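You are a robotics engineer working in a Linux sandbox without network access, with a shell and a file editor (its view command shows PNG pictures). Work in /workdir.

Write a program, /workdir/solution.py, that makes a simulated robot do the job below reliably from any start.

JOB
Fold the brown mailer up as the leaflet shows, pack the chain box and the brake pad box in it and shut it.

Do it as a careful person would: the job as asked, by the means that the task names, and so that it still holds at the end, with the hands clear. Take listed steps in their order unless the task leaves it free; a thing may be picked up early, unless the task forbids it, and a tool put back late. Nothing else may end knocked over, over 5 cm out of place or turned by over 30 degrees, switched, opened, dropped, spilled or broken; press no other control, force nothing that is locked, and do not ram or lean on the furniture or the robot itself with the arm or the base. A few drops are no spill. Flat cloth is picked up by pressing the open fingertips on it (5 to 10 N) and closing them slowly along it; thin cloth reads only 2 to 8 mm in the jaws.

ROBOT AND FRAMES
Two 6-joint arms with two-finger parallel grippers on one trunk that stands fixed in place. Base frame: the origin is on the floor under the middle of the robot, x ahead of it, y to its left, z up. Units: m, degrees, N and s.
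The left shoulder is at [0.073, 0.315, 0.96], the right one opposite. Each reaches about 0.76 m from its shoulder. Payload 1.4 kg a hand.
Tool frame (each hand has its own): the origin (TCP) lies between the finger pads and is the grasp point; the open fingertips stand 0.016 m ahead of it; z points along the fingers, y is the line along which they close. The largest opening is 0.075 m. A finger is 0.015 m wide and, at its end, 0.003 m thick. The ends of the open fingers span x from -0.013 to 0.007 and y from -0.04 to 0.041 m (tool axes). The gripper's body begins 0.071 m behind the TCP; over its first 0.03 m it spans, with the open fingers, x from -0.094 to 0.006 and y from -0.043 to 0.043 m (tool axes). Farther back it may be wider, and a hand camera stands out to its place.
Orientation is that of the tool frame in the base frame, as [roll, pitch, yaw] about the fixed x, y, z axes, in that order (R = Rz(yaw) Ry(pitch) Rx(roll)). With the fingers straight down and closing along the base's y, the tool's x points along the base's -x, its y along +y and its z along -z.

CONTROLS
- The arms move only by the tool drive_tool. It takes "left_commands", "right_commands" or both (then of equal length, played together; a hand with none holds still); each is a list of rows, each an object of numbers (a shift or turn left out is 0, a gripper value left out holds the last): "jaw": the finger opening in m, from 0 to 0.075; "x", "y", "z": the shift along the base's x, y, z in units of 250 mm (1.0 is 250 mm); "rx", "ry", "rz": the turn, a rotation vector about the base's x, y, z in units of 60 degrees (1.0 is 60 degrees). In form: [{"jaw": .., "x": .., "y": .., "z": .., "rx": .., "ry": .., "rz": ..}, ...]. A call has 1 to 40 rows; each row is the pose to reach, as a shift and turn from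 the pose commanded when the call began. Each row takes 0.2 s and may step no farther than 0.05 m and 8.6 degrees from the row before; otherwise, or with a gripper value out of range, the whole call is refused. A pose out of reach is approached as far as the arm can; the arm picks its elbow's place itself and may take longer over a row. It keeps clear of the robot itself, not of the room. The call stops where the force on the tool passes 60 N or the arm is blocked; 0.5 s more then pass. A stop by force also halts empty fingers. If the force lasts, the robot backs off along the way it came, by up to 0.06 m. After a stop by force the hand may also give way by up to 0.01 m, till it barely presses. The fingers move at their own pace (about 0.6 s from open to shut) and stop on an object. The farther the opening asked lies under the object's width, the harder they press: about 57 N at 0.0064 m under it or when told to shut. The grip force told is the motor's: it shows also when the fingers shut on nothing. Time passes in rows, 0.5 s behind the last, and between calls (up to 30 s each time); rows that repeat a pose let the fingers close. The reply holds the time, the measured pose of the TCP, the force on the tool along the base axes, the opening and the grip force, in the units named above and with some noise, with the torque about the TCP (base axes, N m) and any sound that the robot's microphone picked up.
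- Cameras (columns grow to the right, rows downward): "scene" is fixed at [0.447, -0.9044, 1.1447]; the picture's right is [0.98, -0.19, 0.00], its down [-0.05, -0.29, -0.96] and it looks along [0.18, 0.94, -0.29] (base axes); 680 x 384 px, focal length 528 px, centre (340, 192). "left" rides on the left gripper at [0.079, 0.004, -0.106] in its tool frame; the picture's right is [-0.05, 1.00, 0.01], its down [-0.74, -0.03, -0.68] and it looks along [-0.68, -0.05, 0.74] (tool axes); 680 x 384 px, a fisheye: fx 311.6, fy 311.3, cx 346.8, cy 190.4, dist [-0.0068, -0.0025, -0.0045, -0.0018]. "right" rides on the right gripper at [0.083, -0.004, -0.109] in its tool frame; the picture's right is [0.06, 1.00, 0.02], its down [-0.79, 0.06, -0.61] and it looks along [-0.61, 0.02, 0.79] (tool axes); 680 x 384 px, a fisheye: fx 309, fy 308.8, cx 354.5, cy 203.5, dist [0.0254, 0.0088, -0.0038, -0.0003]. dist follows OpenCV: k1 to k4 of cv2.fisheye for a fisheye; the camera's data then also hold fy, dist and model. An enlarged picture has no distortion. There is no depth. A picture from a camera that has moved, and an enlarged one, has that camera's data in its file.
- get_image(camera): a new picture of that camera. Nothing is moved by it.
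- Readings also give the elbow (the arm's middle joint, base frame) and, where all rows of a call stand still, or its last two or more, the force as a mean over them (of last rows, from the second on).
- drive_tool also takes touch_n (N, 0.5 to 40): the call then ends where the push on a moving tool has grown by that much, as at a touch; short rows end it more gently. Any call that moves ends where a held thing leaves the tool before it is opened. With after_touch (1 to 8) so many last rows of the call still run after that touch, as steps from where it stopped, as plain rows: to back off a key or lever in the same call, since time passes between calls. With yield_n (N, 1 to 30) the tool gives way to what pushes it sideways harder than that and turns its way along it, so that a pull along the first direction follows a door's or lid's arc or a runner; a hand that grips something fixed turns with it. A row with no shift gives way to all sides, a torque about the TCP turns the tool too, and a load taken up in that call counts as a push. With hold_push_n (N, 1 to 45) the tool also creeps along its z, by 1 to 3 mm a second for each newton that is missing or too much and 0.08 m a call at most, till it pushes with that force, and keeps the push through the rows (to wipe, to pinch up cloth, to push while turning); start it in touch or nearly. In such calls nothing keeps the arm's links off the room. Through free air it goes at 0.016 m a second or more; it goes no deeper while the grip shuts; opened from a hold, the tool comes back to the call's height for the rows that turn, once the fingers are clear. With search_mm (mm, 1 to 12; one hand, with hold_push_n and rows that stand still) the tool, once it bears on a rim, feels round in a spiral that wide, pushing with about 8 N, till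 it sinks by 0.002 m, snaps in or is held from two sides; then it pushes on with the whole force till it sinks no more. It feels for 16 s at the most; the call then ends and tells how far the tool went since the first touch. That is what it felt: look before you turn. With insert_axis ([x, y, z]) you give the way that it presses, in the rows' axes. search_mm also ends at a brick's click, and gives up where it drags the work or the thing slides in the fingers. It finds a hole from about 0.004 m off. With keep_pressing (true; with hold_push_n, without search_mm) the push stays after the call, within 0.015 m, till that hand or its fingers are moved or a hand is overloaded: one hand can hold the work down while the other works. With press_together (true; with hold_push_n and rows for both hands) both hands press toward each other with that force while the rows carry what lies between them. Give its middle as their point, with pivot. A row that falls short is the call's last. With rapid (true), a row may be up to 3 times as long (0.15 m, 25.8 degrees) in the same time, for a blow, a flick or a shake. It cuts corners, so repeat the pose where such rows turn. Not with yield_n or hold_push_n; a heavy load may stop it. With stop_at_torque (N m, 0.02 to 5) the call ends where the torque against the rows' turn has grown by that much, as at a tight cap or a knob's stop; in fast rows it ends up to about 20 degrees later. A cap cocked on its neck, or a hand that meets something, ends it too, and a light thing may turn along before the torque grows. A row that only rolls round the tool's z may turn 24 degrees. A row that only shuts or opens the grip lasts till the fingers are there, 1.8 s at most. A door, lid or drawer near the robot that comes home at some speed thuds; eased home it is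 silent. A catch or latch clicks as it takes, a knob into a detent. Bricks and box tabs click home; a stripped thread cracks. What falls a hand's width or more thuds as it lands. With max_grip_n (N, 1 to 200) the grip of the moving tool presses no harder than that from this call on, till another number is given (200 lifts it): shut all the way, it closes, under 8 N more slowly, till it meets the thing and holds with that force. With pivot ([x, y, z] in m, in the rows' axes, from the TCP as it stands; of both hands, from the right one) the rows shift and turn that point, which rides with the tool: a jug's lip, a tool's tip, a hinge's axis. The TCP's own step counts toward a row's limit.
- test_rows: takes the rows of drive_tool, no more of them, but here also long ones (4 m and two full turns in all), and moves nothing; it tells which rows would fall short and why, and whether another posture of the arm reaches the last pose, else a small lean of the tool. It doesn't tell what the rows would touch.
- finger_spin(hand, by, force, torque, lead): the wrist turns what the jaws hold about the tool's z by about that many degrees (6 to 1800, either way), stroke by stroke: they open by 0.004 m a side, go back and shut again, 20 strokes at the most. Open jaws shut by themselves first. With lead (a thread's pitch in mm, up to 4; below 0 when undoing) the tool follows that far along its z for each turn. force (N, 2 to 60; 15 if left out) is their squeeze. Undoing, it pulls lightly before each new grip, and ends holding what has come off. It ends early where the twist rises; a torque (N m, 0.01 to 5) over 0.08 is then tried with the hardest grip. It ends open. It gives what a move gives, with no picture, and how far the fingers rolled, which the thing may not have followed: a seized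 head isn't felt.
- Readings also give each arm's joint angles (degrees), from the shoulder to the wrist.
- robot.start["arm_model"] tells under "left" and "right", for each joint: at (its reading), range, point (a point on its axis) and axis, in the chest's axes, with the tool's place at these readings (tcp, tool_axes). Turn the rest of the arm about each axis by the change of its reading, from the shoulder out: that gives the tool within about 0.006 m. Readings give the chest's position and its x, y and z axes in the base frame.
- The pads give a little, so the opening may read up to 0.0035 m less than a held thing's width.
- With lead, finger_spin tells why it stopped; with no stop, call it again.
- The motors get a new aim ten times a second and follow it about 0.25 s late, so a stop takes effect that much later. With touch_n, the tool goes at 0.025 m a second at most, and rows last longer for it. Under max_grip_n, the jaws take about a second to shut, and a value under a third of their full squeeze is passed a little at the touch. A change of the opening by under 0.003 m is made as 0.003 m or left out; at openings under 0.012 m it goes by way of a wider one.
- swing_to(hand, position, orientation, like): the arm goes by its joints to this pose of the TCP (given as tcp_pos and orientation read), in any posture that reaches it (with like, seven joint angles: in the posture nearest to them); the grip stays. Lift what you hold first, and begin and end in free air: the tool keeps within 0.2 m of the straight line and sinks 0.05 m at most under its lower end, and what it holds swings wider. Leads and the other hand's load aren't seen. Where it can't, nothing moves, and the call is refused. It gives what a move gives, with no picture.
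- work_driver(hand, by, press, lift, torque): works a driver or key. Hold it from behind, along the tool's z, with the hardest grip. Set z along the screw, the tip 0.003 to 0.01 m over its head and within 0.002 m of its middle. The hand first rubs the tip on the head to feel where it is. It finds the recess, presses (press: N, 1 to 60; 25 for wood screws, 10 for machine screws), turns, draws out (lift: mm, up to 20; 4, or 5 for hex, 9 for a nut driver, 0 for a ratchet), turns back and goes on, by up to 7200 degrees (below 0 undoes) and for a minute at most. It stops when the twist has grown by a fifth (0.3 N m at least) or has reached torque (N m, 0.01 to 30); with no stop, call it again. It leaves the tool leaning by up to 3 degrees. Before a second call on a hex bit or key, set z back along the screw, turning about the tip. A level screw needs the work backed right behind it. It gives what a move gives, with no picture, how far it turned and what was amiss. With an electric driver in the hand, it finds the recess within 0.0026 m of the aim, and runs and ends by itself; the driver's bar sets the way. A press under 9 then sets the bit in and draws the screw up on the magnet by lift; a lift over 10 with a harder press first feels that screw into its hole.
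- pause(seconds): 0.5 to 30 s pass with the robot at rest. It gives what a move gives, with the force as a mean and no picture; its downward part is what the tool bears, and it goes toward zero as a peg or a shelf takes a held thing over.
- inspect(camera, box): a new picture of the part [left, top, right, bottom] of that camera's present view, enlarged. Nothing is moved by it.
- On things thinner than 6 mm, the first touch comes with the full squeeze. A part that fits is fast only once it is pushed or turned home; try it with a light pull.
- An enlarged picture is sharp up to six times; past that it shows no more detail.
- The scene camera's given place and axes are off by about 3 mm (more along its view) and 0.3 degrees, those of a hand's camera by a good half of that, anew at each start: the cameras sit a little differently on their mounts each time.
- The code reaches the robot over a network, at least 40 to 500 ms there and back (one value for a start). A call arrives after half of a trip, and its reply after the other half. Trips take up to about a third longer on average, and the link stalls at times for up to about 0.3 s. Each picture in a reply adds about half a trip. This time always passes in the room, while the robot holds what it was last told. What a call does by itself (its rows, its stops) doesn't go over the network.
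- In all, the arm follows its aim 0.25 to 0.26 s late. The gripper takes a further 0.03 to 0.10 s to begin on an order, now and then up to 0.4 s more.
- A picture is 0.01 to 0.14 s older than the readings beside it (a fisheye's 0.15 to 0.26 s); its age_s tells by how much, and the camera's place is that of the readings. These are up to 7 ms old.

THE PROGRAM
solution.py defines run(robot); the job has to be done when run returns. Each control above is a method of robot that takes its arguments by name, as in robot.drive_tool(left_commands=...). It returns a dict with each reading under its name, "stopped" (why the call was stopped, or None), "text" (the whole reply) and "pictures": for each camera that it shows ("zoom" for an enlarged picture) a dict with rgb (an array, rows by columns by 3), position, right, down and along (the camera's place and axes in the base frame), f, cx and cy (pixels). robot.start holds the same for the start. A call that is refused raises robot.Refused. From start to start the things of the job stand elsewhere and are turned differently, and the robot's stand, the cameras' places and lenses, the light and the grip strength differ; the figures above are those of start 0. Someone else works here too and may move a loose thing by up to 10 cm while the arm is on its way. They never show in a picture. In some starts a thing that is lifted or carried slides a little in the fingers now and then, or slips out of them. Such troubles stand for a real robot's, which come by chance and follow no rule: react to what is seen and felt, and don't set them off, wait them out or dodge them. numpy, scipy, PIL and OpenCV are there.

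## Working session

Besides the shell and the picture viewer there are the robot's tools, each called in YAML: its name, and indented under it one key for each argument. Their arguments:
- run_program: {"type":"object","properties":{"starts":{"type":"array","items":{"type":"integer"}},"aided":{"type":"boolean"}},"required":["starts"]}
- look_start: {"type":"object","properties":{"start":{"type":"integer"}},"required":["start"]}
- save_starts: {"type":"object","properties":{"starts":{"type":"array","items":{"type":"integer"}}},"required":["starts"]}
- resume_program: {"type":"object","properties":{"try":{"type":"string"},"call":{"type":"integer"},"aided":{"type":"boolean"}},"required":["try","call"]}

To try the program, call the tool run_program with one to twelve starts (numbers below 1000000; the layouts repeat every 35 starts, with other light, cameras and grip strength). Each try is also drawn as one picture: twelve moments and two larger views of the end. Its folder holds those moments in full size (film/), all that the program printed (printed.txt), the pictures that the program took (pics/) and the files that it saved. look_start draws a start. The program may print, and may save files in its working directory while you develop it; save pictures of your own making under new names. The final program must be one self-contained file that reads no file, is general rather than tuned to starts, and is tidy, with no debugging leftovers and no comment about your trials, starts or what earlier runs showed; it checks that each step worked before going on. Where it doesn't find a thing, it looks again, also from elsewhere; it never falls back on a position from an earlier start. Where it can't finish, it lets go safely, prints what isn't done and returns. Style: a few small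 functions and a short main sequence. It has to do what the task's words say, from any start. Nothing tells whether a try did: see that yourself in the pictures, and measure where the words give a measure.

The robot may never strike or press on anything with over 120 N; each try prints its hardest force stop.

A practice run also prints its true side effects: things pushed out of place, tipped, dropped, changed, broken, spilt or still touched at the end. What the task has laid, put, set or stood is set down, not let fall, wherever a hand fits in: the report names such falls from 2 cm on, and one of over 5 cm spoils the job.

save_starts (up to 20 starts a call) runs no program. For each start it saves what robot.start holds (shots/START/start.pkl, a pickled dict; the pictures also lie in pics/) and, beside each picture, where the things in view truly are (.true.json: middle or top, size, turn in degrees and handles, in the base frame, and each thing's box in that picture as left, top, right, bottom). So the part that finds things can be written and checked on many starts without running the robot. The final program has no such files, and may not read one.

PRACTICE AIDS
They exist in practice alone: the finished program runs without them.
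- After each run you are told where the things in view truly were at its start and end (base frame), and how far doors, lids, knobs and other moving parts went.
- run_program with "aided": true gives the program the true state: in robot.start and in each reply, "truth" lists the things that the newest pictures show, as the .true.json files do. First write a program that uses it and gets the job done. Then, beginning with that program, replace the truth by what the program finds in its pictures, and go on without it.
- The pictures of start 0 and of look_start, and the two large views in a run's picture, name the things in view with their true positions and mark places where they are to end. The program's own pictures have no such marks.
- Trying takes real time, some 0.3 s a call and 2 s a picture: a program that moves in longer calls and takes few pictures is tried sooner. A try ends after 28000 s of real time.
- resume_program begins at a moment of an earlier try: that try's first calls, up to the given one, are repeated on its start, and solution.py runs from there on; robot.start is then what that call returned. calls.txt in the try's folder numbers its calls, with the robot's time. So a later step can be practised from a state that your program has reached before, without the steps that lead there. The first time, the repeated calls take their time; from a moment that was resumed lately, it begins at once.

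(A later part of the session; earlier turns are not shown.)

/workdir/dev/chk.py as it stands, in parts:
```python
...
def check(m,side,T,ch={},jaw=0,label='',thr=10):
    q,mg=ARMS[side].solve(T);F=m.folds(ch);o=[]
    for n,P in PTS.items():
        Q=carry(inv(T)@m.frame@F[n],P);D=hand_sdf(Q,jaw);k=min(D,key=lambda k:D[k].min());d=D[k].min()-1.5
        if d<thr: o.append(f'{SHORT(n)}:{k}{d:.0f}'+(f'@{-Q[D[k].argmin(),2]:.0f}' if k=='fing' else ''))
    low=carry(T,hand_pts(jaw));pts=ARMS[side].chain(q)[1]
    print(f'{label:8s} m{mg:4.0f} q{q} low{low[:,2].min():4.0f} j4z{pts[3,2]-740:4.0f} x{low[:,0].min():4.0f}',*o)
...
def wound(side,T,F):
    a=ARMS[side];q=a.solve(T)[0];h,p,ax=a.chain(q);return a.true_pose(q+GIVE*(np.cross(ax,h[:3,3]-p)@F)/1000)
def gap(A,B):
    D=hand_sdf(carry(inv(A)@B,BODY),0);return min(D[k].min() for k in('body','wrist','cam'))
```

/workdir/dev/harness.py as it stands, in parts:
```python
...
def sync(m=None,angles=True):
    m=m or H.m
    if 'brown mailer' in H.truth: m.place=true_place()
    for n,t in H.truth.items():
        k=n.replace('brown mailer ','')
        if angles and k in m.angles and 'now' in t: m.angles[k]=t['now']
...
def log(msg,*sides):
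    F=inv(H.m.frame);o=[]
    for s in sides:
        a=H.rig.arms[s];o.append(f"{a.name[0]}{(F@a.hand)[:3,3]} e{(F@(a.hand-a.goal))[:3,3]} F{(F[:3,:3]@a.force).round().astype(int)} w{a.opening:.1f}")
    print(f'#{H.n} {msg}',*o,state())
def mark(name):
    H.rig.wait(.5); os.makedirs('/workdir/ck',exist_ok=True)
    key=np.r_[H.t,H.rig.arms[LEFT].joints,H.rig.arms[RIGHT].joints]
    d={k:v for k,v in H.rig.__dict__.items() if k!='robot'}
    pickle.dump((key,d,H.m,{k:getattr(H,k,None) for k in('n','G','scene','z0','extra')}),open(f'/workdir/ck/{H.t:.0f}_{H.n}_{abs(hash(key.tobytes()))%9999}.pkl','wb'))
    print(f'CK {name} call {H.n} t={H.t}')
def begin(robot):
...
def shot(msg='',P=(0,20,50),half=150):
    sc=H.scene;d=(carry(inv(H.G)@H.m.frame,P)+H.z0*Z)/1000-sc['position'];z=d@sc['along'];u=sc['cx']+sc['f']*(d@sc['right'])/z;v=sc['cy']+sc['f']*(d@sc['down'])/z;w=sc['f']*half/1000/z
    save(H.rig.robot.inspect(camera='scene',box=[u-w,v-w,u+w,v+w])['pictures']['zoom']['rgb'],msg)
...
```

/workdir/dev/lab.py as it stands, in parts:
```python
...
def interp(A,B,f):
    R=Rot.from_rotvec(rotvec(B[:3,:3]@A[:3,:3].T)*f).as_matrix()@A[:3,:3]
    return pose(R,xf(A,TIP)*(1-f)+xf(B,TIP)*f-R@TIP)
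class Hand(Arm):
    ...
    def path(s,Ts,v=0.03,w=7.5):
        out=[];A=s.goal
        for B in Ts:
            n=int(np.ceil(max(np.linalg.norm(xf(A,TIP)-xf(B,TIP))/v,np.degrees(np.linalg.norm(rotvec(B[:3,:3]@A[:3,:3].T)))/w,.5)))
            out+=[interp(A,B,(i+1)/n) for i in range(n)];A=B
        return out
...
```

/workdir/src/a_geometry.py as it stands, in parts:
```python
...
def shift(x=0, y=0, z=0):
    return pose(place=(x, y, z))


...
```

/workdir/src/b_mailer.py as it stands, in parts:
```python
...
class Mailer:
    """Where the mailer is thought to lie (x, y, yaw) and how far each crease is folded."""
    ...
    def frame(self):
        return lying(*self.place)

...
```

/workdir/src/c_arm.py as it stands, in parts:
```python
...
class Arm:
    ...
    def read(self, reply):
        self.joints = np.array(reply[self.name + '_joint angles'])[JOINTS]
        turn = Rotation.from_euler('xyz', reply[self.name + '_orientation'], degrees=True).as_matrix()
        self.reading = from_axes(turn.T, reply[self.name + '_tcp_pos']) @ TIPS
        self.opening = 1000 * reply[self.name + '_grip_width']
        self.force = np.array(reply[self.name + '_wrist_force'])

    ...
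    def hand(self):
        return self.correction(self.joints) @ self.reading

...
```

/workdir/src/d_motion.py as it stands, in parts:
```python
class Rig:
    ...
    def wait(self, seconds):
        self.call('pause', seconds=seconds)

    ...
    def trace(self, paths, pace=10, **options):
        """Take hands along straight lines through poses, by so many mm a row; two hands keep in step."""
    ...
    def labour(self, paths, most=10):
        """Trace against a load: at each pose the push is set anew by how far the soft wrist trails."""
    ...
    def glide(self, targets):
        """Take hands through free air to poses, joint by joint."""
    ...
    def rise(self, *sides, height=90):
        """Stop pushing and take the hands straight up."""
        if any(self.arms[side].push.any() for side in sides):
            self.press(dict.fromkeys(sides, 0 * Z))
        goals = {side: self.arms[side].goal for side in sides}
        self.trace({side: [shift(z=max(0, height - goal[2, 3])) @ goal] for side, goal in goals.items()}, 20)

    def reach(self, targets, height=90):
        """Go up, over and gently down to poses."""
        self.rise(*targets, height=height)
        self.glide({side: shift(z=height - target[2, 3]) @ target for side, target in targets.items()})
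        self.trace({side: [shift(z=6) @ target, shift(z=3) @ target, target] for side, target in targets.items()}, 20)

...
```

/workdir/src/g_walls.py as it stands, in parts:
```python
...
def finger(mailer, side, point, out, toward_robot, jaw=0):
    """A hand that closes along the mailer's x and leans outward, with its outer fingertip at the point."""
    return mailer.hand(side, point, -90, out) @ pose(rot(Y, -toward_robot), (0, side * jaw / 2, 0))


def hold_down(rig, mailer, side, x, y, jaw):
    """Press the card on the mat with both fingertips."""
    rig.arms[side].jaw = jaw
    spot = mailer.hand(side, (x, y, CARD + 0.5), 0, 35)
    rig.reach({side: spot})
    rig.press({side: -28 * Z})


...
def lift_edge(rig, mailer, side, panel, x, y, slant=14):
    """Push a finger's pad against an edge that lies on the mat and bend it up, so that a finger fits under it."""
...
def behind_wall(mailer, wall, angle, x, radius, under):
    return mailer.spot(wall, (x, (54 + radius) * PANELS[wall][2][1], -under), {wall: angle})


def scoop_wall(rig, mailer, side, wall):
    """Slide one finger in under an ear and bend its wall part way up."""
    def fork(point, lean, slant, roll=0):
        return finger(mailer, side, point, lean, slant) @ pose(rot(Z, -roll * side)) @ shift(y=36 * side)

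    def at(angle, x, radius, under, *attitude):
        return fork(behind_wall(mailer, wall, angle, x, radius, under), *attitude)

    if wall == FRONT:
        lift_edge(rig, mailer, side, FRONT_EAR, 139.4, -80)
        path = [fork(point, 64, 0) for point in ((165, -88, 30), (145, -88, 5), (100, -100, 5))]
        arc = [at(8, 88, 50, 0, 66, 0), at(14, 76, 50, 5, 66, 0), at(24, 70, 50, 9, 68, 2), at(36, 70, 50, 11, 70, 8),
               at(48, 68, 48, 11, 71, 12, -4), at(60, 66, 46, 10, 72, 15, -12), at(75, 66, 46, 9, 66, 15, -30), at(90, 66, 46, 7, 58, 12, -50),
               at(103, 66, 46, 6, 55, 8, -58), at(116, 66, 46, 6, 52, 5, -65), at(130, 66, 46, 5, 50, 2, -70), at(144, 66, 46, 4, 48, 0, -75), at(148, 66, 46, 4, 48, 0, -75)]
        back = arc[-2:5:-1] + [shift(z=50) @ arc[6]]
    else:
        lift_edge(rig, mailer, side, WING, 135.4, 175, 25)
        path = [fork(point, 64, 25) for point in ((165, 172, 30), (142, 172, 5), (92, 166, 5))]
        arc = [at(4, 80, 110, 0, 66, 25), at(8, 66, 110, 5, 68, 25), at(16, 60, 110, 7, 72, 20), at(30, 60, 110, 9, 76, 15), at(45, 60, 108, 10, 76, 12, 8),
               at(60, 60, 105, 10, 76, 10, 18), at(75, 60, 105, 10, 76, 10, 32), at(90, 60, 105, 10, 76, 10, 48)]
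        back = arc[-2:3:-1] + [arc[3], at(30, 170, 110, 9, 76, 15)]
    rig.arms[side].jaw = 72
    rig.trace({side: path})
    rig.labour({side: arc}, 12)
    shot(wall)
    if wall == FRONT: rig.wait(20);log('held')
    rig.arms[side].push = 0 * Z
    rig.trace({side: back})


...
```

resume_program:
  try: "016_start1"
  call: 66
  aided: true

```text
start 1: the program crashed; ended at 238 s after 64 calls; force stops 0; side effects: wm box left inner is still touched; picture: runs/035_start1/film.png
truly, at the start (base frame, m): brown mailer middle [0.404, -0.023, 0.743], turned -88.0 degrees; chain box middle [0.486, 0.253, 0.751], turned 136.0 degrees; brown mailer inside top [0.408, -0.022, 0.744], turned -88.0 degrees; brake pad box middle [0.362, -0.309, 0.75], turned 136.0 degrees; brown mailer left front ear middle [0.315, 0.088, 0.743], turned to -0.0 degrees (shut 90.0, open 0.0); brown mailer right front ear middle [0.324, -0.14, 0.743], turned to -0.0 degrees (shut 90.0, open 0.0); brown mailer right wall top middle [0.41, -0.182, 0.743], turned to 0.0 degrees (shut 90.0, open 0.0); brown mailer right inner wall middle [0.411, -0.217, 0.743], turned to 0.0 degrees (shut 90.0, open 0.0); brown mailer left outer wall middle [0.399, 0.102, 0.743], turned to -0.0 degrees (shut 90.0, open 0.0); brown mailer right outer wall middle [0.409, -0.147, 0.743], turned to -0.0 degrees (shut 90.0, open 0.0); brown mailer left wall top middle [0.398, 0.137, 0.743], turned to 0.0 degrees (shut 90.0, open 0.0); brown mailer front wall middle [0.319, -0.026, 0.743], turned to 0.0 degrees (shut 90.0, open 0.0); brown mailer left inner wall middle [0.396, 0.171, 0.743], turned to 0.0 degrees (shut 90.0, open 0.0); brown mailer left back ear middle [0.483, 0.094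, 0.743], turned to 0.0 degrees (shut 90.0, open 0.0); brown mailer right back ear middle [0.492, -0.133, 0.743], turned to 0.0 degrees (shut 90.0, open 0.0); brown mailer back wall middle [0.489, -0.019, 0.743], turned to -0.0 degrees (shut 90.0, open 0.0)
truly, at the end (base frame, m): brown mailer middle [0.4, -0.025, 0.743], turned -85.0 degrees; chain box middle [0.486, 0.253, 0.751], turned 136.0 degrees; brown mailer inside top [0.404, -0.025, 0.744], turned -85.0 degrees; brake pad box middle [0.362, -0.309, 0.75], turned 136.0 degrees; brown mailer left inner wall middle [0.382, 0.168, 0.743], turned to 0.4 degrees (shut 90.0, open 0.0); brown mailer left wall top middle [0.385, 0.134, 0.743], turned to -0.4 degrees (shut 90.0, open 0.0); brown mailer left outer wall middle [0.388, 0.099, 0.743], turned to -0.0 degrees (shut 90.0, open 0.0); brown mailer right lid wing middle [0.56, -0.114, 0.807], turned to 20.2 degrees (shut 90.0, open 0.0); brown mailer left front ear middle [0.319, 0.081, 0.768], turned to -0.0 degrees (shut 90.0, open 0.0); brown mailer left back ear middle [0.469, 0.096, 0.758], turned to 0.1 degrees (shut 90.0, open 0.0); brown mailer right back ear middle [0.491, -0.131, 0.758], turned to 0.0 degrees (shut 90.0, open 0.0); brown mailer lid middle [0.554, -0.01, 0.8], turned to 0.5 degrees (shut 90.0, open 0.0); brown mailer right wall top middle [0.416, -0.184, 0.743], turned to 0.6 degrees (shut 90.0, open 0.0); brown mailer tuck flap middle [0.624, -0.003, 0.839], turned to -1.4 degrees (shut 90.0, open 0.0); brown mailer right inner wall middle [0.419, -0.218, 0.743], turned to 0.0 degrees (shut 90.0, open 0.0); brown mailer left lid wing middle [0.544, 0.095, 0.8], turned to 0.0 degrees (shut 90.0, open 0.0)
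truly, parts that move: brown mailer left front ear turns from 90 (shut) to 0 (open) degrees: -0 at the start, -0 to -0 on the way, -0 at the end; brown mailer right front ear turns from 90 (shut) to 0 (open) degrees: -0 at the start, -0 to 47.9 on the way, 20.2 at the end; brown mailer right wall top turns from 90 (shut) to 0 (open) degrees: 0 at the start, 0 to 0.6 on the way, 0.6 at the end; brown mailer right inner wall turns from 90 (shut) to 0 (open) degrees: 0 at the start, 0 to 0 on the way, 0 at the end; brown mailer left outer wall turns from 90 (shut) to 0 (open) degrees: -0 at the start, -0 to 0.1 on the way, -0 at the end; brown mailer right outer wall turns from 90 (shut) to 0 (open) degrees: -0 at the start, -0 to 0.1 on the way, 0 at the end; brown mailer left wall top turns from 90 (shut) to 0 (open) degrees: 0 at the start, -0.4 to 0 on the way, -0.4 at the end; brown mailer front wall turns from 90 (shut) to 0 (open) degrees: 0 at the start, 0 to 97.1 on the way, 56 at the end
0. ] fw=96 rfe=26 rwt=1
#91 p9.8 r[53.7  1.5 70.8] e[-5.3 -2.9 19.7] F[  6 -14   9] w72.9 M[-12.6  11.4   5. ] fw=96 rfe=26 rwt=1
#92 p12.0 r[56.4 12.2 56.4] e[-3.4 -2.5 16.5] F[  5 -12  12] w72.9 M[-12.5  15.4   7. ] fw=96 rfe=25 rwt=1
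#93 p12.0 r[56.4 12.5 52.8] e[-3.3 -4.3 15.3] F[  6 -12  16] w72.9 M[-12.5  15.4   7. ] fw=96 rfe=25 rwt=1
#95 held M[-12.5  15.4   7. ] fw=97 rfe=20 rwt=1
#96 done M[-12.5  15.4   7. ] fw=56 rfe=20 rwt=1
CK front call 104 t=183.7
#110 edge r[ 92.6 172.9  43. ] e[-5.6 -2.1 -1.3] F[ 5 -3  1] w40.6 M[-1.1 -0.9  1. ] fw=56 rfe=20 rlw=45
#115 p1.0 r[ 69.2 165.1  37.3] e[ 3.8  1.4 -3.2] F[ 2  3 -2] w72.2 M[-1.1 -0.9  1. ] bw=1 fw=56 rfe=20 rlw=25
#116 p2.2 r[ 55.7 164.7  39.9] e[ 3.2  0.9 -3.8] F[ 3  3 -2] w72.2 M[-2.1 -0.7  1. ] bw=5 fw=56 l=1 rfe=20 rlw=23
#117 p3.3 r[ 50.9 162.4  54.8] e[ 2.1  0.3 -3. ] F[ 3 -4 -1] w72.2 M[-2.1 -0.7  1. ] bw=13 fw=56 l=4 rfe=20 rlw=21
#118 p3.8 r[ 50.8 153.4  81.4] e[-0.5 -1.1 -0.9] F[ 2 -3 -3] w72.2 M[-2.1 -0.7  1. ] bw=28 fw=56 l=5 rfe=20 rlw=21
#119 p4.4 r[ 49.2 132.6 103.3] e[-1.1 -1.  -0.7] F[ 2  0 -4] w72.2 M[-2.1 -0.7  1. ] bw=42 fw=56 l=5 rfe=20 rlw=21
#120 p4.2 r[ 48.  105.4 123.9] e[-1.8 -0.1  4.4] F[ 2  6 -5] w72.2 M[-2.1 -0.7  1. ] bw=58 fw=56 l=5 rlw=20
#121 p3.9 r[ 46.8  73.9 132.8] e[-2.6  0.5  4. ] F[ 0  3 -4] w72.2 M[-2.1 -0.7  1. ] bw=71 fw=56 l=7 rlw=20
#122 p5.7 r[ 50.4  51.1 127.6] e[ 0.7 12.  -1.2] F[ 1 11 -6] w72.5 M[-1.8 -5.8 -3. ] bw=72 fw=56 l=7 rlw=20 tf=-6
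#124 done M[-1.8 -5.8 -3. ] bw=29 fw=56 l=1 rfe=20 rlw=20
CK back call 130 t=237.5
Traceback (most recent call last):
  File "solution.py", line 13, in run
    sync(angles=False);raise_back(rig,m,RIGHT,105,30,150)
                       ~~~~~~~~~~^^^^^^^^^^^^^^^^^^^^^^^^
  File "/workdir/src/g_walls.py", line 97, in raise_back
    rig.trace({side: [outside, arc[0]]})
    ~~~~~~~~~^^^^^^^^^^^^^^^^^^^^^^^^^^^
  File "/workdir/src/d_motion.py", line 55, in trace
    tracks[side].append(self.joints_for(side, target, tracks[side][-1]))
                        ~~~~~~~~~~~~~~~^^^^^^^^^^^^^^^^^^^^^^^^^^^^^^^^
  File "/workdir/src/d_motion.py", line 42, in joints_for
    raise Trouble('a place is out of reach for the %s hand' % self.arms[side].name)
harness.Trouble: a place is out of reach for the right hand
```

```bash
cd /workdir/dev && cat > t.py <<'E'
from chk import *
m=Mailer((395,0,-90));m.angles[BACK]=28
Hd=wound(LEFT,m.hand(LEFT,(-10,29,3),0,35),-28*Z)
for cam,lean,tw in ((0,42,-65),(-20,45,-60),(20,45,-65)):
  for a,r,u in ((10,50,5),(30,50,12),(60,50,8),(90,50,4),(140,50,3)):
    T=m.hand(RIGHT, behind_wall(m, FRONT, a, 40, r, u), cam,lean,tw)
    check(m,RIGHT,T,{FRONT:a},0,f'f{a} {gap(Hd,wound(RIGHT,T,m.frame[:3,:3]@rot(X,-a)@Z*6)):.0f}',12)
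for x in (60,170):
  for ang,lean,sl in ((20,60,25),(40,72,18),(70,72,12)):
    check(m,RIGHT,finger(m,RIGHT,behind_wall(m,BACK,ang,x,105,12),lean,sl),{BACK:max(ang,28),WING[1]:22},0,f's{ang}',8)
E
python t.py
```

```text
f10 87   m  31 q[ 65.  29. 144. -28. 115. -32.] low  36 j4z 214 x 128 fw:fing-3@11
f30 88   m  31 q[ 65.  26. 144. -25. 115. -32.] low  47 j4z 225 x 129 fw:fing0@13
f60 82   m  33 q[ 62.  21. 142. -19. 114. -35.] low  72 j4z 250 x 145 fw:fing5@6
f90 69   m  36 q[ 58.  20. 139. -17. 111. -39.] low  83 j4z 260 x 173 fw:fing2@-1
f140 29  m  41 q[ 51.  27. 134. -20. 107. -44.] low  69 j4z 244 x 214 fw:fing1@-3
f10 79   m  26 q[ 62.  27. 149. -37. 112. -16.] low  34 j4z 214 x 138 fw:fing-3@12
f30 83   m  26 q[ 62.  24. 149. -34. 111. -16.] low  45 j4z 225 x 139 fw:fing-4@14
f60 85   m  29 q[ 59.  18. 146. -27. 109. -19.] low  70 j4z 250 x 156 fw:fing1@8
f90 72   m  33 q[ 54.  18. 142. -23. 106. -22.] low  82 j4z 260 x 183 fw:fing1@-2
f140 34  m  38 q[ 48.  25. 137. -26. 102. -27.] low  67 j4z 245 x 224 fw:fing1@-2
f10 98   m  28 q[ 69.  33. 147. -36. 119. -50.] low  30 j4z 196 x 112 fw:fing-4@15
f30 99   m  28 q[ 69.  30. 147. -33. 119. -51.] low  41 j4z 207 x 113 fw:fing1@18
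f60 91   m  29 q[ 65.  24. 146. -27. 117. -54.] low  66 j4z 231 x 129 fw:fing4@1
f90 73   m  32 q[ 60.  23. 143. -25. 114. -58.] low  77 j4z 241 x 157 fw:fing1@-2
f140 33  m  37 q[ 54.  29. 138. -29. 110. -63.] low  63 j4z 225 x 198 fw:fing1@-2
s20      m  43 q[ 10.  59.  95. -25.  45.  47.] low  23 j4z 164 x 397 l:fing-4@35 rw:fing-12@68
s40      m  29 q[  8.  60.  94. -30.  31.  54.] low  41 j4z 159 x 393 l:fing-5@26 rw:fing-11@64
s70      m  24 q[  8.  50. 100. -20.  26.  47.] low  79 j4z 203 x 363 l:fing-3@26 rw:fing-8@65
s20      m  34 q[ -4.  58.  94. -12.  36.  31.] low  23 j4z 174 x 397
s40      m  19 q[-6. 59. 89. -5. 21. 32.] low  41 j4z 177 x 393
s70      m  16 q[-6. 52. 91. 18. 18. 16.] low  79 j4z 224 x 363
```

```bash
cd /workdir && python - <<'E'
s=open('src/g_walls.py').read()
a=s.index('def scoop_wall')
s=s[:a]+'''def scoop_lid(rig, mailer, side):
    """Slide one finger in under a wing and bend the back wall part way up by the lid."""
    def at(angle, x, under, lean, slant):
        return finger(mailer, side, behind_wall(mailer, BACK, angle, x, 108, under), lean, slant, 72)

    lift_edge(rig, mailer, side, WING, 135.4, 175, 25)
    rig.arms[side].jaw = 72
    rig.trace({side: [finger(mailer, side, point, 64, 25, 72) for point in ((165, 172, 30), (142, 172, 5), (92, 166, 5))]})
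    arc = [at(4, 80, 0, 66, 25), at(8, 66, 5, 68, 25), at(16, 60, 7, 72, 20), at(30, 60, 9, 76, 15), at(45, 60, 10, 76, 15), at(60, 60, 10, 76, 15)]
    rig.labour({side: arc}, 8)
    rig.arms[side].push = 0 * Z
    rig.trace({side: arc[-2:2:-1] + [at(22, 60, 9, 72, 20), at(22, 165, 9, 72, 20)]})


def tip_up(rig, mailer, side):
    """Press the bent-up lid down on the mat: the blank rocks over, and the front wall stands clear of the mat."""
    rig.arms[side].jaw = 0
    arc = [finger(mailer, side, behind_wall(mailer, BACK, angle, 30, 100, -4), 10, 25) for angle in (50, 35, 20, 10, 2)]
    rig.reach({side: arc[0]}, 130)
    rig.trace({side: arc}, 6)
    log('tipped');shot()
    rig.rise(side, height=140)
    log('left')


def raise_back(rig, mailer, side):
    def at(angle, x=60):
        return finger(mailer, side, behind_wall(mailer, BACK, angle, x, 105, np.interp(angle, (45, 90, 140), (14, 10, 5))),
                      np.interp(angle, (15, 40), (58, 72)), np.interp(angle, (20, 70), (25, 12)))

    arc = [at(angle) for angle in (13, 25, 40, 55, 70, 85, 100, 115, 130, 143, 148)]
    rig.arms[side].jaw = 0
    rig.reach({side: at(13, 165)}, 130)
    rig.labour({side: arc}, 8)
    shot()
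    rig.wait(20)
    rig.arms[side].push = 0 * Z
    rig.trace({side: arc[:2:-1] + [at(55, 165)]})
    log('rel')


def crease_front(rig, mailer, side):
    arc = [mailer.hand(side, behind_wall(mailer, FRONT, angle, 45, 50, np.interp(angle, (10, 30, 90), (5, 12, 3))), 0, 42, np.interp(angle, (50, 130), (-65, -25)))
           for angle in (10, 25, 40, 55, 70, 85, 100, 115, 130, 143, 148)]
    rig.reach({side: shift(*-50 * mailer.frame[:3, 1]) @ arc[0]}, 140)
    rig.trace({side: arc[:1]})
    log('under', side);shot()
    hold_down(rig, mailer, -side, -10, 29, 38)
    log('down', side);shot()
    rig.labour({side: arc + arc[-1:]}, 10)
    shot()
    rig.wait(20)
    rig.arms[side].push = 0 * Z
    rig.trace({side: arc[:2:-1]})
    log('rel')


'''
s=s.replace("rig.reach({side: spot})","rig.reach({side: spot}, 130)")
open('src/g_walls.py','w').write(s)
E
cat > solution.py <<'E'
import sys;sys.path.insert(0,'/workdir/dev')
from harness import *
def run(robot):
    rig,m=begin(robot);L,R=rig.arms[LEFT],rig.arms[RIGHT];rig.talk=0
    hold_down(rig,m,LEFT,10,10,60)
    sync(angles=False);scoop_lid(rig,m,RIGHT);log('done')
    rig.rise(LEFT,height=140);rig.glide({LEFT:m.hand(LEFT,(100,0,140),0,35)})
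    sync(angles=False);mark('scooped')
    tip_up(rig,m,RIGHT);rig.talk=1
    crease_front(rig,m,RIGHT)
    rig.rise(RIGHT,height=130)
    hold_down(rig,m,LEFT,150,0,75)
    mark('front')
    sync(angles=False);raise_back(rig,m,RIGHT)
    rig.rise(LEFT,RIGHT);log('end');shot()
    mark('walls')
E
```

```text
(no output)
```

resume_program:
  try: "016_start1"
  call: 66
  aided: true

```text
start 1: the program crashed; ended at 167 s after 34 calls; force stops 0; side effects: none; picture: runs/036_start1/film.png
truly, at the start (base frame, m): brown mailer middle [0.404, -0.023, 0.743], turned -88.0 degrees; chain box middle [0.486, 0.253, 0.751], turned 136.0 degrees; brown mailer inside top [0.408, -0.022, 0.744], turned -88.0 degrees; brake pad box middle [0.362, -0.309, 0.75], turned 136.0 degrees; brown mailer left front ear middle [0.315, 0.088, 0.743], turned to -0.0 degrees (shut 90.0, open 0.0); brown mailer right front ear middle [0.324, -0.14, 0.743], turned to -0.0 degrees (shut 90.0, open 0.0); brown mailer right wall top middle [0.41, -0.182, 0.743], turned to 0.0 degrees (shut 90.0, open 0.0); brown mailer right inner wall middle [0.411, -0.217, 0.743], turned to 0.0 degrees (shut 90.0, open 0.0); brown mailer left outer wall middle [0.399, 0.102, 0.743], turned to -0.0 degrees (shut 90.0, open 0.0); brown mailer right outer wall middle [0.409, -0.147, 0.743], turned to -0.0 degrees (shut 90.0, open 0.0); brown mailer left wall top middle [0.398, 0.137, 0.743], turned to 0.0 degrees (shut 90.0, open 0.0); brown mailer front wall middle [0.319, -0.026, 0.743], turned to 0.0 degrees (shut 90.0, open 0.0); brown mailer left inner wall middle [0.396, 0.171, 0.743], turned to 0.0 degrees (shut 90.0, open 0.0); brown mailer left back ear middle [0.483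, 0.094, 0.743], turned to 0.0 degrees (shut 90.0, open 0.0); brown mailer right back ear middle [0.492, -0.133, 0.743], turned to 0.0 degrees (shut 90.0, open 0.0); brown mailer back wall middle [0.489, -0.019, 0.743], turned to -0.0 degrees (shut 90.0, open 0.0)
truly, at the end (base frame, m): brown mailer middle [0.41, -0.023, 0.764], turned -87.0 degrees; chain box middle [0.486, 0.253, 0.751], turned 136.0 degrees; brown mailer inside top [0.414, -0.023, 0.764], turned -87.0 degrees; brake pad box middle [0.362, -0.309, 0.75], turned 136.0 degrees; brown mailer front wall middle [0.331, -0.027, 0.797], turned to 0.0 degrees (shut 90.0, open 0.0); brown mailer right front ear middle [0.338, -0.14, 0.797], turned to 0.0 degrees (shut 90.0, open 0.0); brown mailer left front ear middle [0.327, 0.087, 0.797], turned to 0.0 degrees (shut 90.0, open 0.0); brown mailer left outer wall middle [0.404, 0.102, 0.764], turned to 0.0 degrees (shut 90.0, open 0.0); brown mailer left wall top middle [0.403, 0.136, 0.764], turned to -0.0 degrees (shut 90.0, open 0.0); brown mailer left inner wall middle [0.401, 0.171, 0.764], turned to -0.0 degrees (shut 90.0, open 0.0); brown mailer left back ear middle [0.485, 0.094, 0.743], turned to 0.0 degrees (shut 90.0, open 0.0); brown mailer right outer wall middle [0.416, -0.148, 0.764], turned to 0.0 degrees (shut 90.0, open 0.0); brown mailer back wall middle [0.491, -0.02, 0.743], turned to 22.4 degrees (shut 90.0, open 0.0); brown mailer right wall top middle [0.417, -0.183, 0.764], turned to -0.0 degrees (shut 90.0, open 0.0); brown mailer left lid wing middle [0.57, 0.089, 0.743], turned to 0.0 degrees (shut 90.0, open 0.0); brown mailer right inner wall middle [0.419, -0.217, 0.764], turned to -0.0 degrees (shut 90.0, open 0.0)
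truly, parts that move: brown mailer left front ear turns from 90 (shut) to 0 (open) degrees: -0 at the start, -0 to -0 on the way, 0 at the end; brown mailer right front ear turns from 90 (shut) to 0 (open) degrees: -0 at the start, -0 to -0 on the way, 0 at the end; brown mailer right wall top turns from 90 (shut) to 0 (open) degrees: 0 at the start, 0 to 0 on the way, -0 at the end; brown mailer right inner wall turns from 90 (shut) to 0 (open) degrees: 0 at the start, 0 to 0 on the way, -0 at the end; brown mailer left outer wall turns from 90 (shut) to 0 (open) degrees: -0 at the start, -0 to -0 on the way, 0 at the end; brown mailer right outer wall turns from 90 (shut) to 0 (open) degrees: -0 at the start, -0 to -0 on the way, 0 at the end; brown mailer left wall top turns from 90 (shut) to 0 (open) degrees: 0 at the start, 0 to 0 on the way, -0 at the end; brown mailer front wall turns from 90 (shut) to 0 (open) degrees: 0 at the start, 0 to 0 on the way, 0 at the end
resume mismatch 0.0
#76 edge r[ 93.3 174.   43.5] e[-5.  -0.9 -0.8] F[6 0 3] w40.6 M[-1.  0.  1.] rlw=46
#87 done M[-1.  0.  1.] bw=23 l=1 rlw=20
CK scooped call 91 t=149.1
#95 tipped M[0.3 5.  0. ] tilt23 bw=22 rlw=20
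#97 left M[0.3 5.  0. ] tilt23 bw=22 rlw=20
  >>#100 right hand out of reach, approached as far as the arm can: row 4 (row 4: the arm would meet the robot's body; short by 0.005 m and 0.0 degrees)
Traceback (most recent call last):
  File "solution.py", line 10, in run
    crease_front(rig,m,RIGHT)
    ~~~~~~~~~~~~^^^^^^^^^^^^^
  File "/workdir/src/g_walls.py", line 96, in crease_front
    rig.reach({side: shift(*-50 * mailer.frame[:3, 1]) @ arc[0]}, 140)
    ~~~~~~~~~^^^^^^^^^^^^^^^^^^^^^^^^^^^^^^^^^^^^^^^^^^^^^^^^^^^^^^^^^
  File "/workdir/src/d_motion.py", line 93, in reach
    self.trace({side: [shift(z=6) @ target, shift(z=3) @ target, target] for side, target in targets.items()}, 20)
    ~~~~~~~~~~^^^^^^^^^^^^^^^^^^^^^^^^^^^^^^^^^^^^^^^^^^^^^^^^^^^^^^^^^^^^^^^^^^^^^^^^^^^^^^^^^^^^^^^^^^^^^^^^^^^^
  File "/workdir/src/d_motion.py", line 57, in trace
    self.play({side: track[1:] for side, track in tracks.items()}, **options)
    ~~~~~~~~~^^^^^^^^^^^^^^^^^^^^^^^^^^^^^^^^^^^^^^^^^^^^^^^^^^^^^^^^^^^^^^^^
  File "/workdir/src/d_motion.py", line 37, in play
    raise Trouble('a move fell short (%s)' % (reply['stopped'] or 'out of reach'))
harness.Trouble: a move fell short (out of reach)
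```

```bash
cd /workdir && sed -i 's/shift(\*-50 \* mailer.frame\[:3, 1\]) @ arc\[0\]}, 140/shift(*20 * Z - 18 * mailer.frame[:3, 1]) @ arc[0]}, 140/' src/g_walls.py && cat > solution.py <<'E'
import sys;sys.path.insert(0,'/workdir/dev')
from harness import *
def run(robot):
    rig,m=begin(robot);L,R=rig.arms[LEFT],rig.arms[RIGHT];rig.talk=0
    tip_up(rig,m,RIGHT);rig.talk=1
    crease_front(rig,m,RIGHT)
    rig.rise(RIGHT,height=130)
    hold_down(rig,m,LEFT,150,0,75)
    mark('front')
    sync(angles=False);raise_back(rig,m,RIGHT)
    rig.rise(LEFT,RIGHT);log('end');shot()
    mark('walls')
E
```

```text
(no output)
```

resume_program:
  try: "036_start1"
  call: 91
  aided: true

```text
start 1: the program ran to its end; ended at 292 s after 59 calls; force stops 0; side effects: none; picture: runs/037_start1/film.png
truly, at the start (base frame, m): brown mailer middle [0.404, -0.023, 0.743], turned -88.0 degrees; chain box middle [0.486, 0.253, 0.751], turned 136.0 degrees; brown mailer inside top [0.408, -0.022, 0.744], turned -88.0 degrees; brake pad box middle [0.362, -0.309, 0.75], turned 136.0 degrees; brown mailer left front ear middle [0.315, 0.088, 0.743], turned to -0.0 degrees (shut 90.0, open 0.0); brown mailer right front ear middle [0.324, -0.14, 0.743], turned to -0.0 degrees (shut 90.0, open 0.0); brown mailer right wall top middle [0.41, -0.182, 0.743], turned to 0.0 degrees (shut 90.0, open 0.0); brown mailer right inner wall middle [0.411, -0.217, 0.743], turned to 0.0 degrees (shut 90.0, open 0.0); brown mailer left outer wall middle [0.399, 0.102, 0.743], turned to -0.0 degrees (shut 90.0, open 0.0); brown mailer right outer wall middle [0.409, -0.147, 0.743], turned to -0.0 degrees (shut 90.0, open 0.0); brown mailer left wall top middle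 [0.398, 0.137, 0.743], turned to 0.0 degrees (shut 90.0, open 0.0); brown mailer front wall middle [0.319, -0.026, 0.743], turned to 0.0 degrees (shut 90.0, open 0.0); brown mailer left inner wall middle [0.396, 0.171, 0.743], turned to 0.0 degrees (shut 90.0, open 0.0); brown mailer left back ear middle [0.483, 0.094, 0.743], turned to 0.0 degrees (shut 90.0, open 0.0); brown mailer right back ear middle [0.492, -0.133, 0.743], turned to 0.0 degrees (shut 90.0, open 0.0); brown mailer back wall middle [0.489, -0.019, 0.743], turned to -0.0 degrees (shut 90.0, open 0.0)
truly, at the end (base frame, m): brown mailer middle [0.366, -0.041, 0.743], turned -85.0 degrees; chain box middle [0.486, 0.253, 0.751], turned 136.0 degrees; brown mailer inside top [0.37, -0.04, 0.744], turned -85.0 degrees; brake pad box middle [0.362, -0.313, 0.75], turned 138.0 degrees; brown mailer left lid wing middle [0.448, 0.07, 0.851], turned to -26.8 degrees (shut 90.0, open 0.0); brown mailer left back ear middle [0.415, 0.078, 0.772], turned to -1.4 degrees (shut 90.0, open 0.0); brown mailer right lid wing middle [0.45, -0.137, 0.857], turned to 20.4 degrees (shut 90.0, open 0.0); brown mailer left wall top middle [0.351, 0.119, 0.744], turned to -0.2 degrees (shut 90.0, open 0.0); brown mailer left inner wall middle [0.348, 0.153, 0.744], turned to -0.0 degrees (shut 90.0, open 0.0); brown mailer left outer wall middle [0.355, 0.084, 0.743], turned to 0.8 degrees (shut 90.0, open 0.0); brown mailer right back ear middle [0.436, -0.148, 0.772], turned to -1.4 degrees (shut 90.0, open 0.0); brown mailer left front ear middle [0.295, 0.067, 0.772], turned to -0.0 degrees (shut 90.0, open 0.0); brown mailer lid middle [0.448, -0.033, 0.855], turned to -7.6 degrees (shut 90.0, open 0.0); brown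 mailer right wall top middle [0.381, -0.2, 0.743], turned to 0.1 degrees (shut 90.0, open 0.0); brown mailer back wall middle [0.426, -0.035, 0.774], turned to 79.4 degrees (shut 90.0, open 0.0); brown mailer right inner wall middle [0.384, -0.234, 0.744], turned to 0.1 degrees (shut 90.0, open 0.0)
truly, parts that move: brown mailer left front ear turns from 90 (shut) to 0 (open) degrees: -0 at the start, -0 to -0 on the way, -0 at the end; brown mailer right front ear turns from 90 (shut) to 0 (open) degrees: -0 at the start, -0 to -0 on the way, 0 at the end; brown mailer right wall top turns from 90 (shut) to 0 (open) degrees: 0 at the start, 0 to 0.1 on the way, 0.1 at the end; brown mailer right inner wall turns from 90 (shut) to 0 (open) degrees: 0 at the start, 0 to 0.1 on the way, 0.1 at the end; brown mailer left outer wall turns from 90 (shut) to 0 (open) degrees: -0 at the start, -0.1 to 2.5 on the way, 0.8 at the end; brown mailer right outer wall turns from 90 (shut) to 0 (open) degrees: -0 at the start, -3.7 to 0.6 on the way, 0 at the end; brown mailer left wall top turns from 90 (shut) to 0 (open) degrees: 0 at the start, -0.2 to 12.2 on the way, -0.2 at the end; brown mailer front wall turns from 90 (shut) to 0 (open) degrees: 0 at the start, 0 to 129.4 on the way, 76.2 at the end
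70.   52.9] e[-3.4  8.2  7. ] F[ 2 -3 -4] w0.0 M[0.3 5.  0. ] bw=21 fw=68 rlw=20
#113 p2.9 r[ 41.5 -58.2  55.9] e[-3.5  5.5  5. ] F[ 2 -5 -1] w0.0 M[0.3 5.  0. ] bw=21 fw=82 rlw=20
#114 p1.9 r[ 42.1 -44.1  56.1] e[-2.9  5.7  4.6] F[ 2 -6  1] w0.0 M[0.3 5.  0. ] bw=21 fw=97
#115 p1.3 r[ 42.2 -32.2  53.1] e[-2.8  4.8  4.4] F[ 1 -5  2] w0.0 M[0.3 5.  0. ] bw=21 fw=111
#116 p1.5 r[ 43.  -21.8  47.6] e[-2.   3.6  5. ] F[ 0 -3  4] w0.0 M[0.3 5.  0. ] bw=21 fw=124
#117 p2.3 r[ 43.8 -26.6  33.2] e[-1.2 -9.8 -1.9] F[ 1 -7  8] w0.0 M[0.3 5.  0. ] bw=21 fw=128
#118 p4.3 r[ 43.3 -23.8  32.5] e[-1.7 -9.7  0.7] F[  3 -12  13] w0.0 M[-0.7  5.   1. ] bw=21 fw=129
#119 p6.6 r[ 43.7 -22.7  32.7] e[-1.3 -8.6  0.9] F[  4 -15  15] w0.0 M[-0.7  5.   1. ] bw=21 fw=129
#122 rel M[-0.7  6.   1. ] bw=21 fw=77 rlw=20
CK front call 129 t=230.9
#133 p0.8 r[ 63.2 158.    8. ] e[ 3.2 -1.7 -2. ] F[2 1 0] w0.0 M[-1.   0.1 -0. ] tilt7 bw=12 fw=76 lbe=1 low=2 lwt=5 l=-1 rlw=32 row=-2
#134 p1.2 r[ 59.2 155.6  29.1] e[-0.8 -0.  -2.7] F[ 0 -2  0] w0.0 M[-1.   0.1 -0. ] tilt9 bw=18 fw=76 lbe=1 low=2 lwt=7 l=-1 rlw=26 row=-2
#135 p1.2 r[ 60.5 145.4  58.3] e[0.5 1.  1.2] F[-1 -4  1] w0.0 M[-3.   0.2 -0. ] tilt12 bw=19 lbe=1 low=2 lwt=10 l=-1 rlw=25 row=-2
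#136 p1.5 r[ 59.5 127.8  78.5] e[-0.5  1.7 -0.7] F[ 1  4 -2] w0.0 M[-4.   0.3 -0. ] tilt14 bw=25 lbe=1 low=2 lwt=12 l=-1 rlw=22 row=-1
#137 p2.5 r[ 61.1 109.1  93.6] e[ 1.1  6.8 -2. ] F[-1  2 -2] w0.0 M[-3.1 -0.8 -0. ] tilt13 bw=44 lbe=1 low=2 lwt=11 rbe=5 rlw=22 row=-1
#138 p3.0 r[ 59.1  78.2 107.4] e[-0.9  3.2  2.3] F[ 2  7 -2] w0.0 M[-2.1 -0.9 -1. ] tilt12 bw=74 low=2 lwt=10 rbe=10 rlw=21 row=-1
#139 p3.8 r[ 60.8  50.  110.6] e[0.8 3.9 3.8] F[ 3  6 -1] w0.0 M[-1.4 -5.9 -2. ] tilt12 bw=92 llw=-3 low=2 lwt=10 l=-5 rbe=10 rlw=21 row=-1
#140 p6.4 r[ 64.1  28.2 106.5] e[ 4.1 10.4  6. ] F[ 8 10  3] w0.0 M[  0.9 -15.1  -6. ] tilt12 bw=99 low=2 lwt=10 l=-13 rbe=9 rlw=21 row=-1
#141 p8.0 r[65.4 -1.6 87.4] e[5.4 6.2 0.6] F[14  9  2] w0.0 M[  1.7 -19.2  -7. ] tilt9 bw=122 lbe=-2 low=2 lwt=7 l=-43 rbe=8 rlw=20 row=-4
#142 p8.0 r[ 59.4 -28.7  69.9] e[-0.6 -2.7 -0. ] F[6 7 2] w0.0 M[  3.4 -23.3  -8. ] tilt5 bw=138 lbe=-5 llw=-48 low=2 lwt=3 l=-10 rbe=-4 rlw=20 row=-2
#143 p6.8 r[ 55.9 -44.1  67.3] e[ -4.1 -12.4   4.6] F[1 3 1] w0.0 M[  4.4 -23.4  -8. ] fw=76 lbe=-6 llw=-34 l=-1 rbe=-6 rlw=20
#146 rel M[  4.5 -21.4  -8. ] bw=136 fw=76 lbe=-3 llw=-33 rbe=-3
#148 end M[ 16.8 -46.3   1. ] bw=79 lbe=-1 llw=-27 low=1 l=-8 rbe=-1 rlw=20
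CK walls call 150 t=291.8
```

```bash
cd /workdir && python - <<'E'
s=open('src/g_walls.py').read()
a=s.index("    arc = [at(angle) for angle in (13, 25")
b=s.index("def crease_front")
s=s[:a]+'''    arc = [at(angle) for angle in (13, 25, 40, 55, 70, 85, 100, 115, 130, 140, 146)]
    rig.arms[side].jaw = 0
    hold_down(rig, mailer, -side, 20, -14, 40)
    sync(angles=False)
    rig.reach({side: at(13, 165)}, 130)
    rig.labour({side: arc[:6]}, 8)
    rig.arms[side].push = 0 * Z
    rig.trace({side: arc[4:1:-1]})
    rig.trace({-side: [mailer.hand(-side, (30, -14, 30), 0, 35), mailer.hand(-side, (200, -14, 30), 0, 35)]})
    hold_down(rig, mailer, -side, 200, 0, 75)
    log('moved')
    rig.labour({side: arc[3:]}, 8)
    shot()
    rig.wait(20)
    rig.arms[side].push = 0 * Z
    rig.trace({side: arc[:2:-1] + [at(55, 165)]})
    log('rel')


'''+s[b:]
s=s.replace("hold_down(rig, mailer, -side, -10, 29, 38)","hold_down(rig, mailer, -side, -10, 38, 26)")
open('src/g_walls.py','w').write(s)
E
cat > solution.py <<'E'
import sys;sys.path.insert(0,'/workdir/dev')
from harness import *
def run(robot):
    rig,m=begin(robot);L,R=rig.arms[LEFT],rig.arms[RIGHT];rig.talk=0
    tip_up(rig,m,RIGHT)
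    crease_front(rig,m,RIGHT)
    rig.rise(RIGHT,height=130);rig.talk=1
    sync(angles=False);raise_back(rig,m,RIGHT)
    rig.rise(LEFT,RIGHT);log('end');shot()
    mark('walls')
E
```

```text
(no output)
```

resume_program:
  try: "036_start1"
  call: 91
  aided: true

```text
start 1: the program ran to its end; ended at 314 s after 68 calls; force stops 0; side effects: none; picture: runs/038_start1/film.png
truly, at the start (base frame, m): brown mailer middle [0.404, -0.023, 0.743], turned -88.0 degrees; chain box middle [0.486, 0.253, 0.751], turned 136.0 degrees; brown mailer inside top [0.408, -0.022, 0.744], turned -88.0 degrees; brake pad box middle [0.362, -0.309, 0.75], turned 136.0 degrees; brown mailer left front ear middle [0.315, 0.088, 0.743], turned to -0.0 degrees (shut 90.0, open 0.0); brown mailer right front ear middle [0.324, -0.14, 0.743], turned to -0.0 degrees (shut 90.0, open 0.0); brown mailer right wall top middle [0.41, -0.182, 0.743], turned to 0.0 degrees (shut 90.0, open 0.0); brown mailer right inner wall middle [0.411, -0.217, 0.743], turned to 0.0 degrees (shut 90.0, open 0.0); brown mailer left outer wall middle [0.399, 0.102, 0.743], turned to -0.0 degrees (shut 90.0, open 0.0); brown mailer right outer wall middle [0.409, -0.147, 0.743], turned to -0.0 degrees (shut 90.0, open 0.0); brown mailer left wall top middle [0.398, 0.137, 0.743], turned to 0.0 degrees (shut 90.0, open 0.0); brown mailer front wall middle [0.319, -0.026, 0.743], turned to 0.0 degrees (shut 90.0, open 0.0); brown mailer left inner wall middle [0.396, 0.171, 0.743], turned to 0.0 degrees (shut 90.0, open 0.0); brown mailer left back ear middle [0.483, 0.094, 0.743], turned to 0.0 degrees (shut 90.0, open 0.0); brown mailer right back ear middle [0.492,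 -0.133, 0.743], turned to 0.0 degrees (shut 90.0, open 0.0); brown mailer back wall middle [0.489, -0.019, 0.743], turned to -0.0 degrees (shut 90.0, open 0.0)
truly, at the end (base frame, m): brown mailer middle [0.394, 0.138, 0.743], turned -74.0 degrees; chain box middle [0.492, 0.261, 0.751], turned 129.0 degrees; brown mailer inside top [0.398, 0.139, 0.744], turned -74.0 degrees; brake pad box middle [0.362, -0.309, 0.75], turned 136.0 degrees; brown mailer back wall middle [0.473, 0.161, 0.758], turned to 29.0 degrees (shut 90.0, open 0.0); brown mailer front wall middle [0.331, 0.12, 0.772], turned to 68.4 degrees (shut 90.0, open 0.0); brown mailer left back ear middle [0.438, 0.27, 0.759], turned to 5.1 degrees (shut 90.0, open 0.0); brown mailer left outer wall middle [0.359, 0.258, 0.743], turned to 0.6 degrees (shut 90.0, open 0.0); brown mailer lid middle [0.543, 0.182, 0.798], turned to -0.4 degrees (shut 90.0, open 0.0); brown mailer left front ear middle [0.298, 0.229, 0.77], turned to -5.8 degrees (shut 90.0, open 0.0); brown mailer left lid wing middle [0.514, 0.283, 0.799], turned to 0.0 degrees (shut 90.0, open 0.0); brown mailer left wall top middle [0.349, 0.292, 0.744], turned to 0.0 degrees (shut 90.0, open 0.0); brown mailer right back ear middle [0.503, 0.052, 0.757], turned to -0.0 degrees (shut 90.0, open 0.0); brown mailer left inner wall middle [0.34, 0.325, 0.744], turned to 0.0 degrees (shut 90.0, open 0.0); brown mailer right lid wing middle [0.567, 0.082, 0.808], turned to 28.1 degrees (shut 90.0, open 0.0); brown mailer right front ear middle [0.361, 0.01, 0.77], turned to -5.8 degrees (shut 90.0, open 0.0)
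truly, parts that move: brown mailer left front ear turns from 90 (shut) to 0 (open) degrees: -0 at the start, -16.6 to -0 on the way, -5.8 at the end; brown mailer right front ear turns from 90 (shut) to 0 (open) degrees: -0 at the start, -16.6 to -0 on the way, -5.8 at the end; brown mailer right wall top turns from 90 (shut) to 0 (open) degrees: 0 at the start, 0 to 0 on the way, 0 at the end; brown mailer right inner wall turns from 90 (shut) to 0 (open) degrees: 0 at the start, 0 to 0 on the way, -0 at the end; brown mailer left outer wall turns from 90 (shut) to 0 (open) degrees: -0 at the start, -0 to 0.8 on the way, 0.6 at the end; brown mailer right outer wall turns from 90 (shut) to 0 (open) degrees: -0 at the start, -0 to 0.9 on the way, 0.8 at the end; brown mailer left wall top turns from 90 (shut) to 0 (open) degrees: 0 at the start, 0 to 0.1 on the way, 0 at the end; brown mailer front wall turns from 90 (shut) to 0 (open) degrees: 0 at the start, 0 to 142.3 on the way, 68.4 at the end
resume mismatch 0.0
#95 tipped M[0.3 5.  0. ] tilt23 bw=22 rlw=20
#97 left M[0.3 5.  0. ] tilt23 bw=22 rlw=20
#101 under r[  45.4 -104.6    2.6] e[ 0.4 -0.2 -1.2] F[ 1 -1  2] w0.0 M[0.3 5.  0. ] tilt23 bw=22
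#106 down r[  45.5 -104.9    2.3] e[ 0.5 -0.5 -1.4] F[-1  0  0] w0.0 M[1.1 1.9 0. ] bw=21 fw=17 low=1 rlw=20 row=1
#122 rel M[1.1 1.9 0. ] bw=21 fw=85 lfe=-6 rfe=-6 rlw=20
#132 p1.5 r[ 60.8 150.1   5.8] e[ 6.   1.3 -4.2] F[5 1 0] w0.0 M[-1.  1.  1.] bw=18 fw=70 lfe=-6 l=-1 rfe=-6 rlw=60
#133 p2.8 r[ 55.9 143.7  25.5] e[ 1.  -1.  -6.3] F[ 3  5 -5] w0.0 M[-2.   1.1  1. ] bw=32 fw=70 lfe=-6 l=-1 rfe=-6 rlw=55
#134 p3.0 r[ 55.3 134.2  58.8] e[0.2 0.8 1.7] F[ 2 -3  0] w0.0 M[-2.   1.1  1. ] bw=48 fw=70 lfe=-6 l=2 rfe=-6 rlw=43
#135 p4.5 r[ 56.7 118.3  74.2] e[ 1.4  3.  -5. ] F[ 2  2 -4] w0.0 M[-2.   1.1  1. ] bw=60 fw=70 lfe=-6 l=-1 rfe=-6 rlw=39
#136 p4.8 r[55.3 92.  98. ] e[-0.5  0.5  2.4] F[ 3  1 -3] w0.0 M[-2.   1.1  2. ] bw=76 fw=70 lfe=-6 l=4 rfe=-6 rlw=28
#137 p4.6 r[ 53.8  68.1 111.5] e[-2.4  4.   6.5] F[ 1  6 -4] w0.0 M[-2.   0.1  1. ] bw=89 fw=70 lfe=-6 rlw=28 tf=-5
#144 moved M[-166.8  -19.2   14. ] tilt1 bw=25 fw=68 lbe=10 lfe=-6 low=1
#145 p0.2 r[ 55.3 116.2  78.6] e[-0.1  1.  -0.5] F[-1 -4  2] w0.0 M[-165.8  -19.2   14. ] tilt1 bw=25 fw=68 lbe=10 lfe=-6 low=1
#146 p0.2 r[55.2 91.  96.6] e[-0.6 -0.5  0.9] F[ 0  3 -1] w0.0 M[-165.8  -19.2   14. ] tilt1 bw=25 fw=68 lbe=10 lfe=-6 low=1
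#147 p0.2 r[ 56.   63.2 105.3] e[-0.2 -0.9  0.3] F[ 0  3 -2] w0.0 M[-165.8  -19.2   14. ] tilt1 bw=25 fw=68 lbe=10 lfe=-6 low=1
#148 p0.2 r[ 57.4  36.  105.5] e[ 0.6  0.8 -1.2] F[ 0  1 -4] w0.0 M[-165.8  -19.2   14. ] tilt1 bw=25 fw=68 lbe=10 lfe=-6 low=1 row=1
#149 p0.3 r[ 56.9   6.  100.1] e[-0.3 -0.9 -0.4] F[ 0  3 -2] w0.0 M[-165.8  -19.2   14. ] tilt1 bw=24 fw=68 lbe=10 lfe=-6 low=1 rfe=-6 row=1
#150 p0.4 r[ 58.2 -19.3  86.5] e[ 0.5 -0.6 -0.2] F[ 0  1 -1] w0.0 M[-165.8  -19.2   14. ] tilt1 bw=24 fw=68 lbe=10 lfe=-6 low=1 rfe=-6 row=1
#151 p0.5 r[ 57.5 -33.8  75. ] e[-0.5 -0.7  1.1] F[1 1 1] w0.0 M[-165.8  -19.2   14. ] tilt1 bw=24 fw=68 lbe=10 lfe=-6 low=1 rfe=-6 row=1
#152 p0.5 r[ 57.4 -39.1  66.9] e[-0.7  1.2  1.3] F[0 0 2] w0.0 M[-165.8  -19.2   14. ] tilt1 bw=24 fw=68 lbe=10 lfe=-6 low=1 rfe=-6 row=1
#155 rel M[-165.7  -18.2   14. ] tilt1 bw=24 fw=68 lbe=10 lfe=-6 low=1 rfe=-6 row=1
#157 end M[-164.8  -19.3   14. ] bw=29 fw=68 lbe=5 lfe=-6 low=1 rfe=-6 rlw=28
CK walls call 159 t=313.9
```

```bash
cd /workdir/dev && ls ../runs/035_start1/s*.png ../runs/037_start1/s*.png && python - <<'E'
import cv2,numpy as np
a=[cv2.imread(f'/workdir/runs/{r}.png') for r in('035_start1/s001','037_start1/s003','037_start1/s004','037_start1/s005')]
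cv2.imwrite('/tmp/s.png',np.vstack([np.hstack(a[:2]),np.hstack(a[2:])]))
E
```

```text
../runs/035_start1/s000.png
../runs/035_start1/s001.png
../runs/037_start1/s000.png
../runs/037_start1/s001.png
../runs/037_start1/s002.png
../runs/037_start1/s003.png
../runs/037_start1/s004.png
../runs/037_start1/s005.png
```

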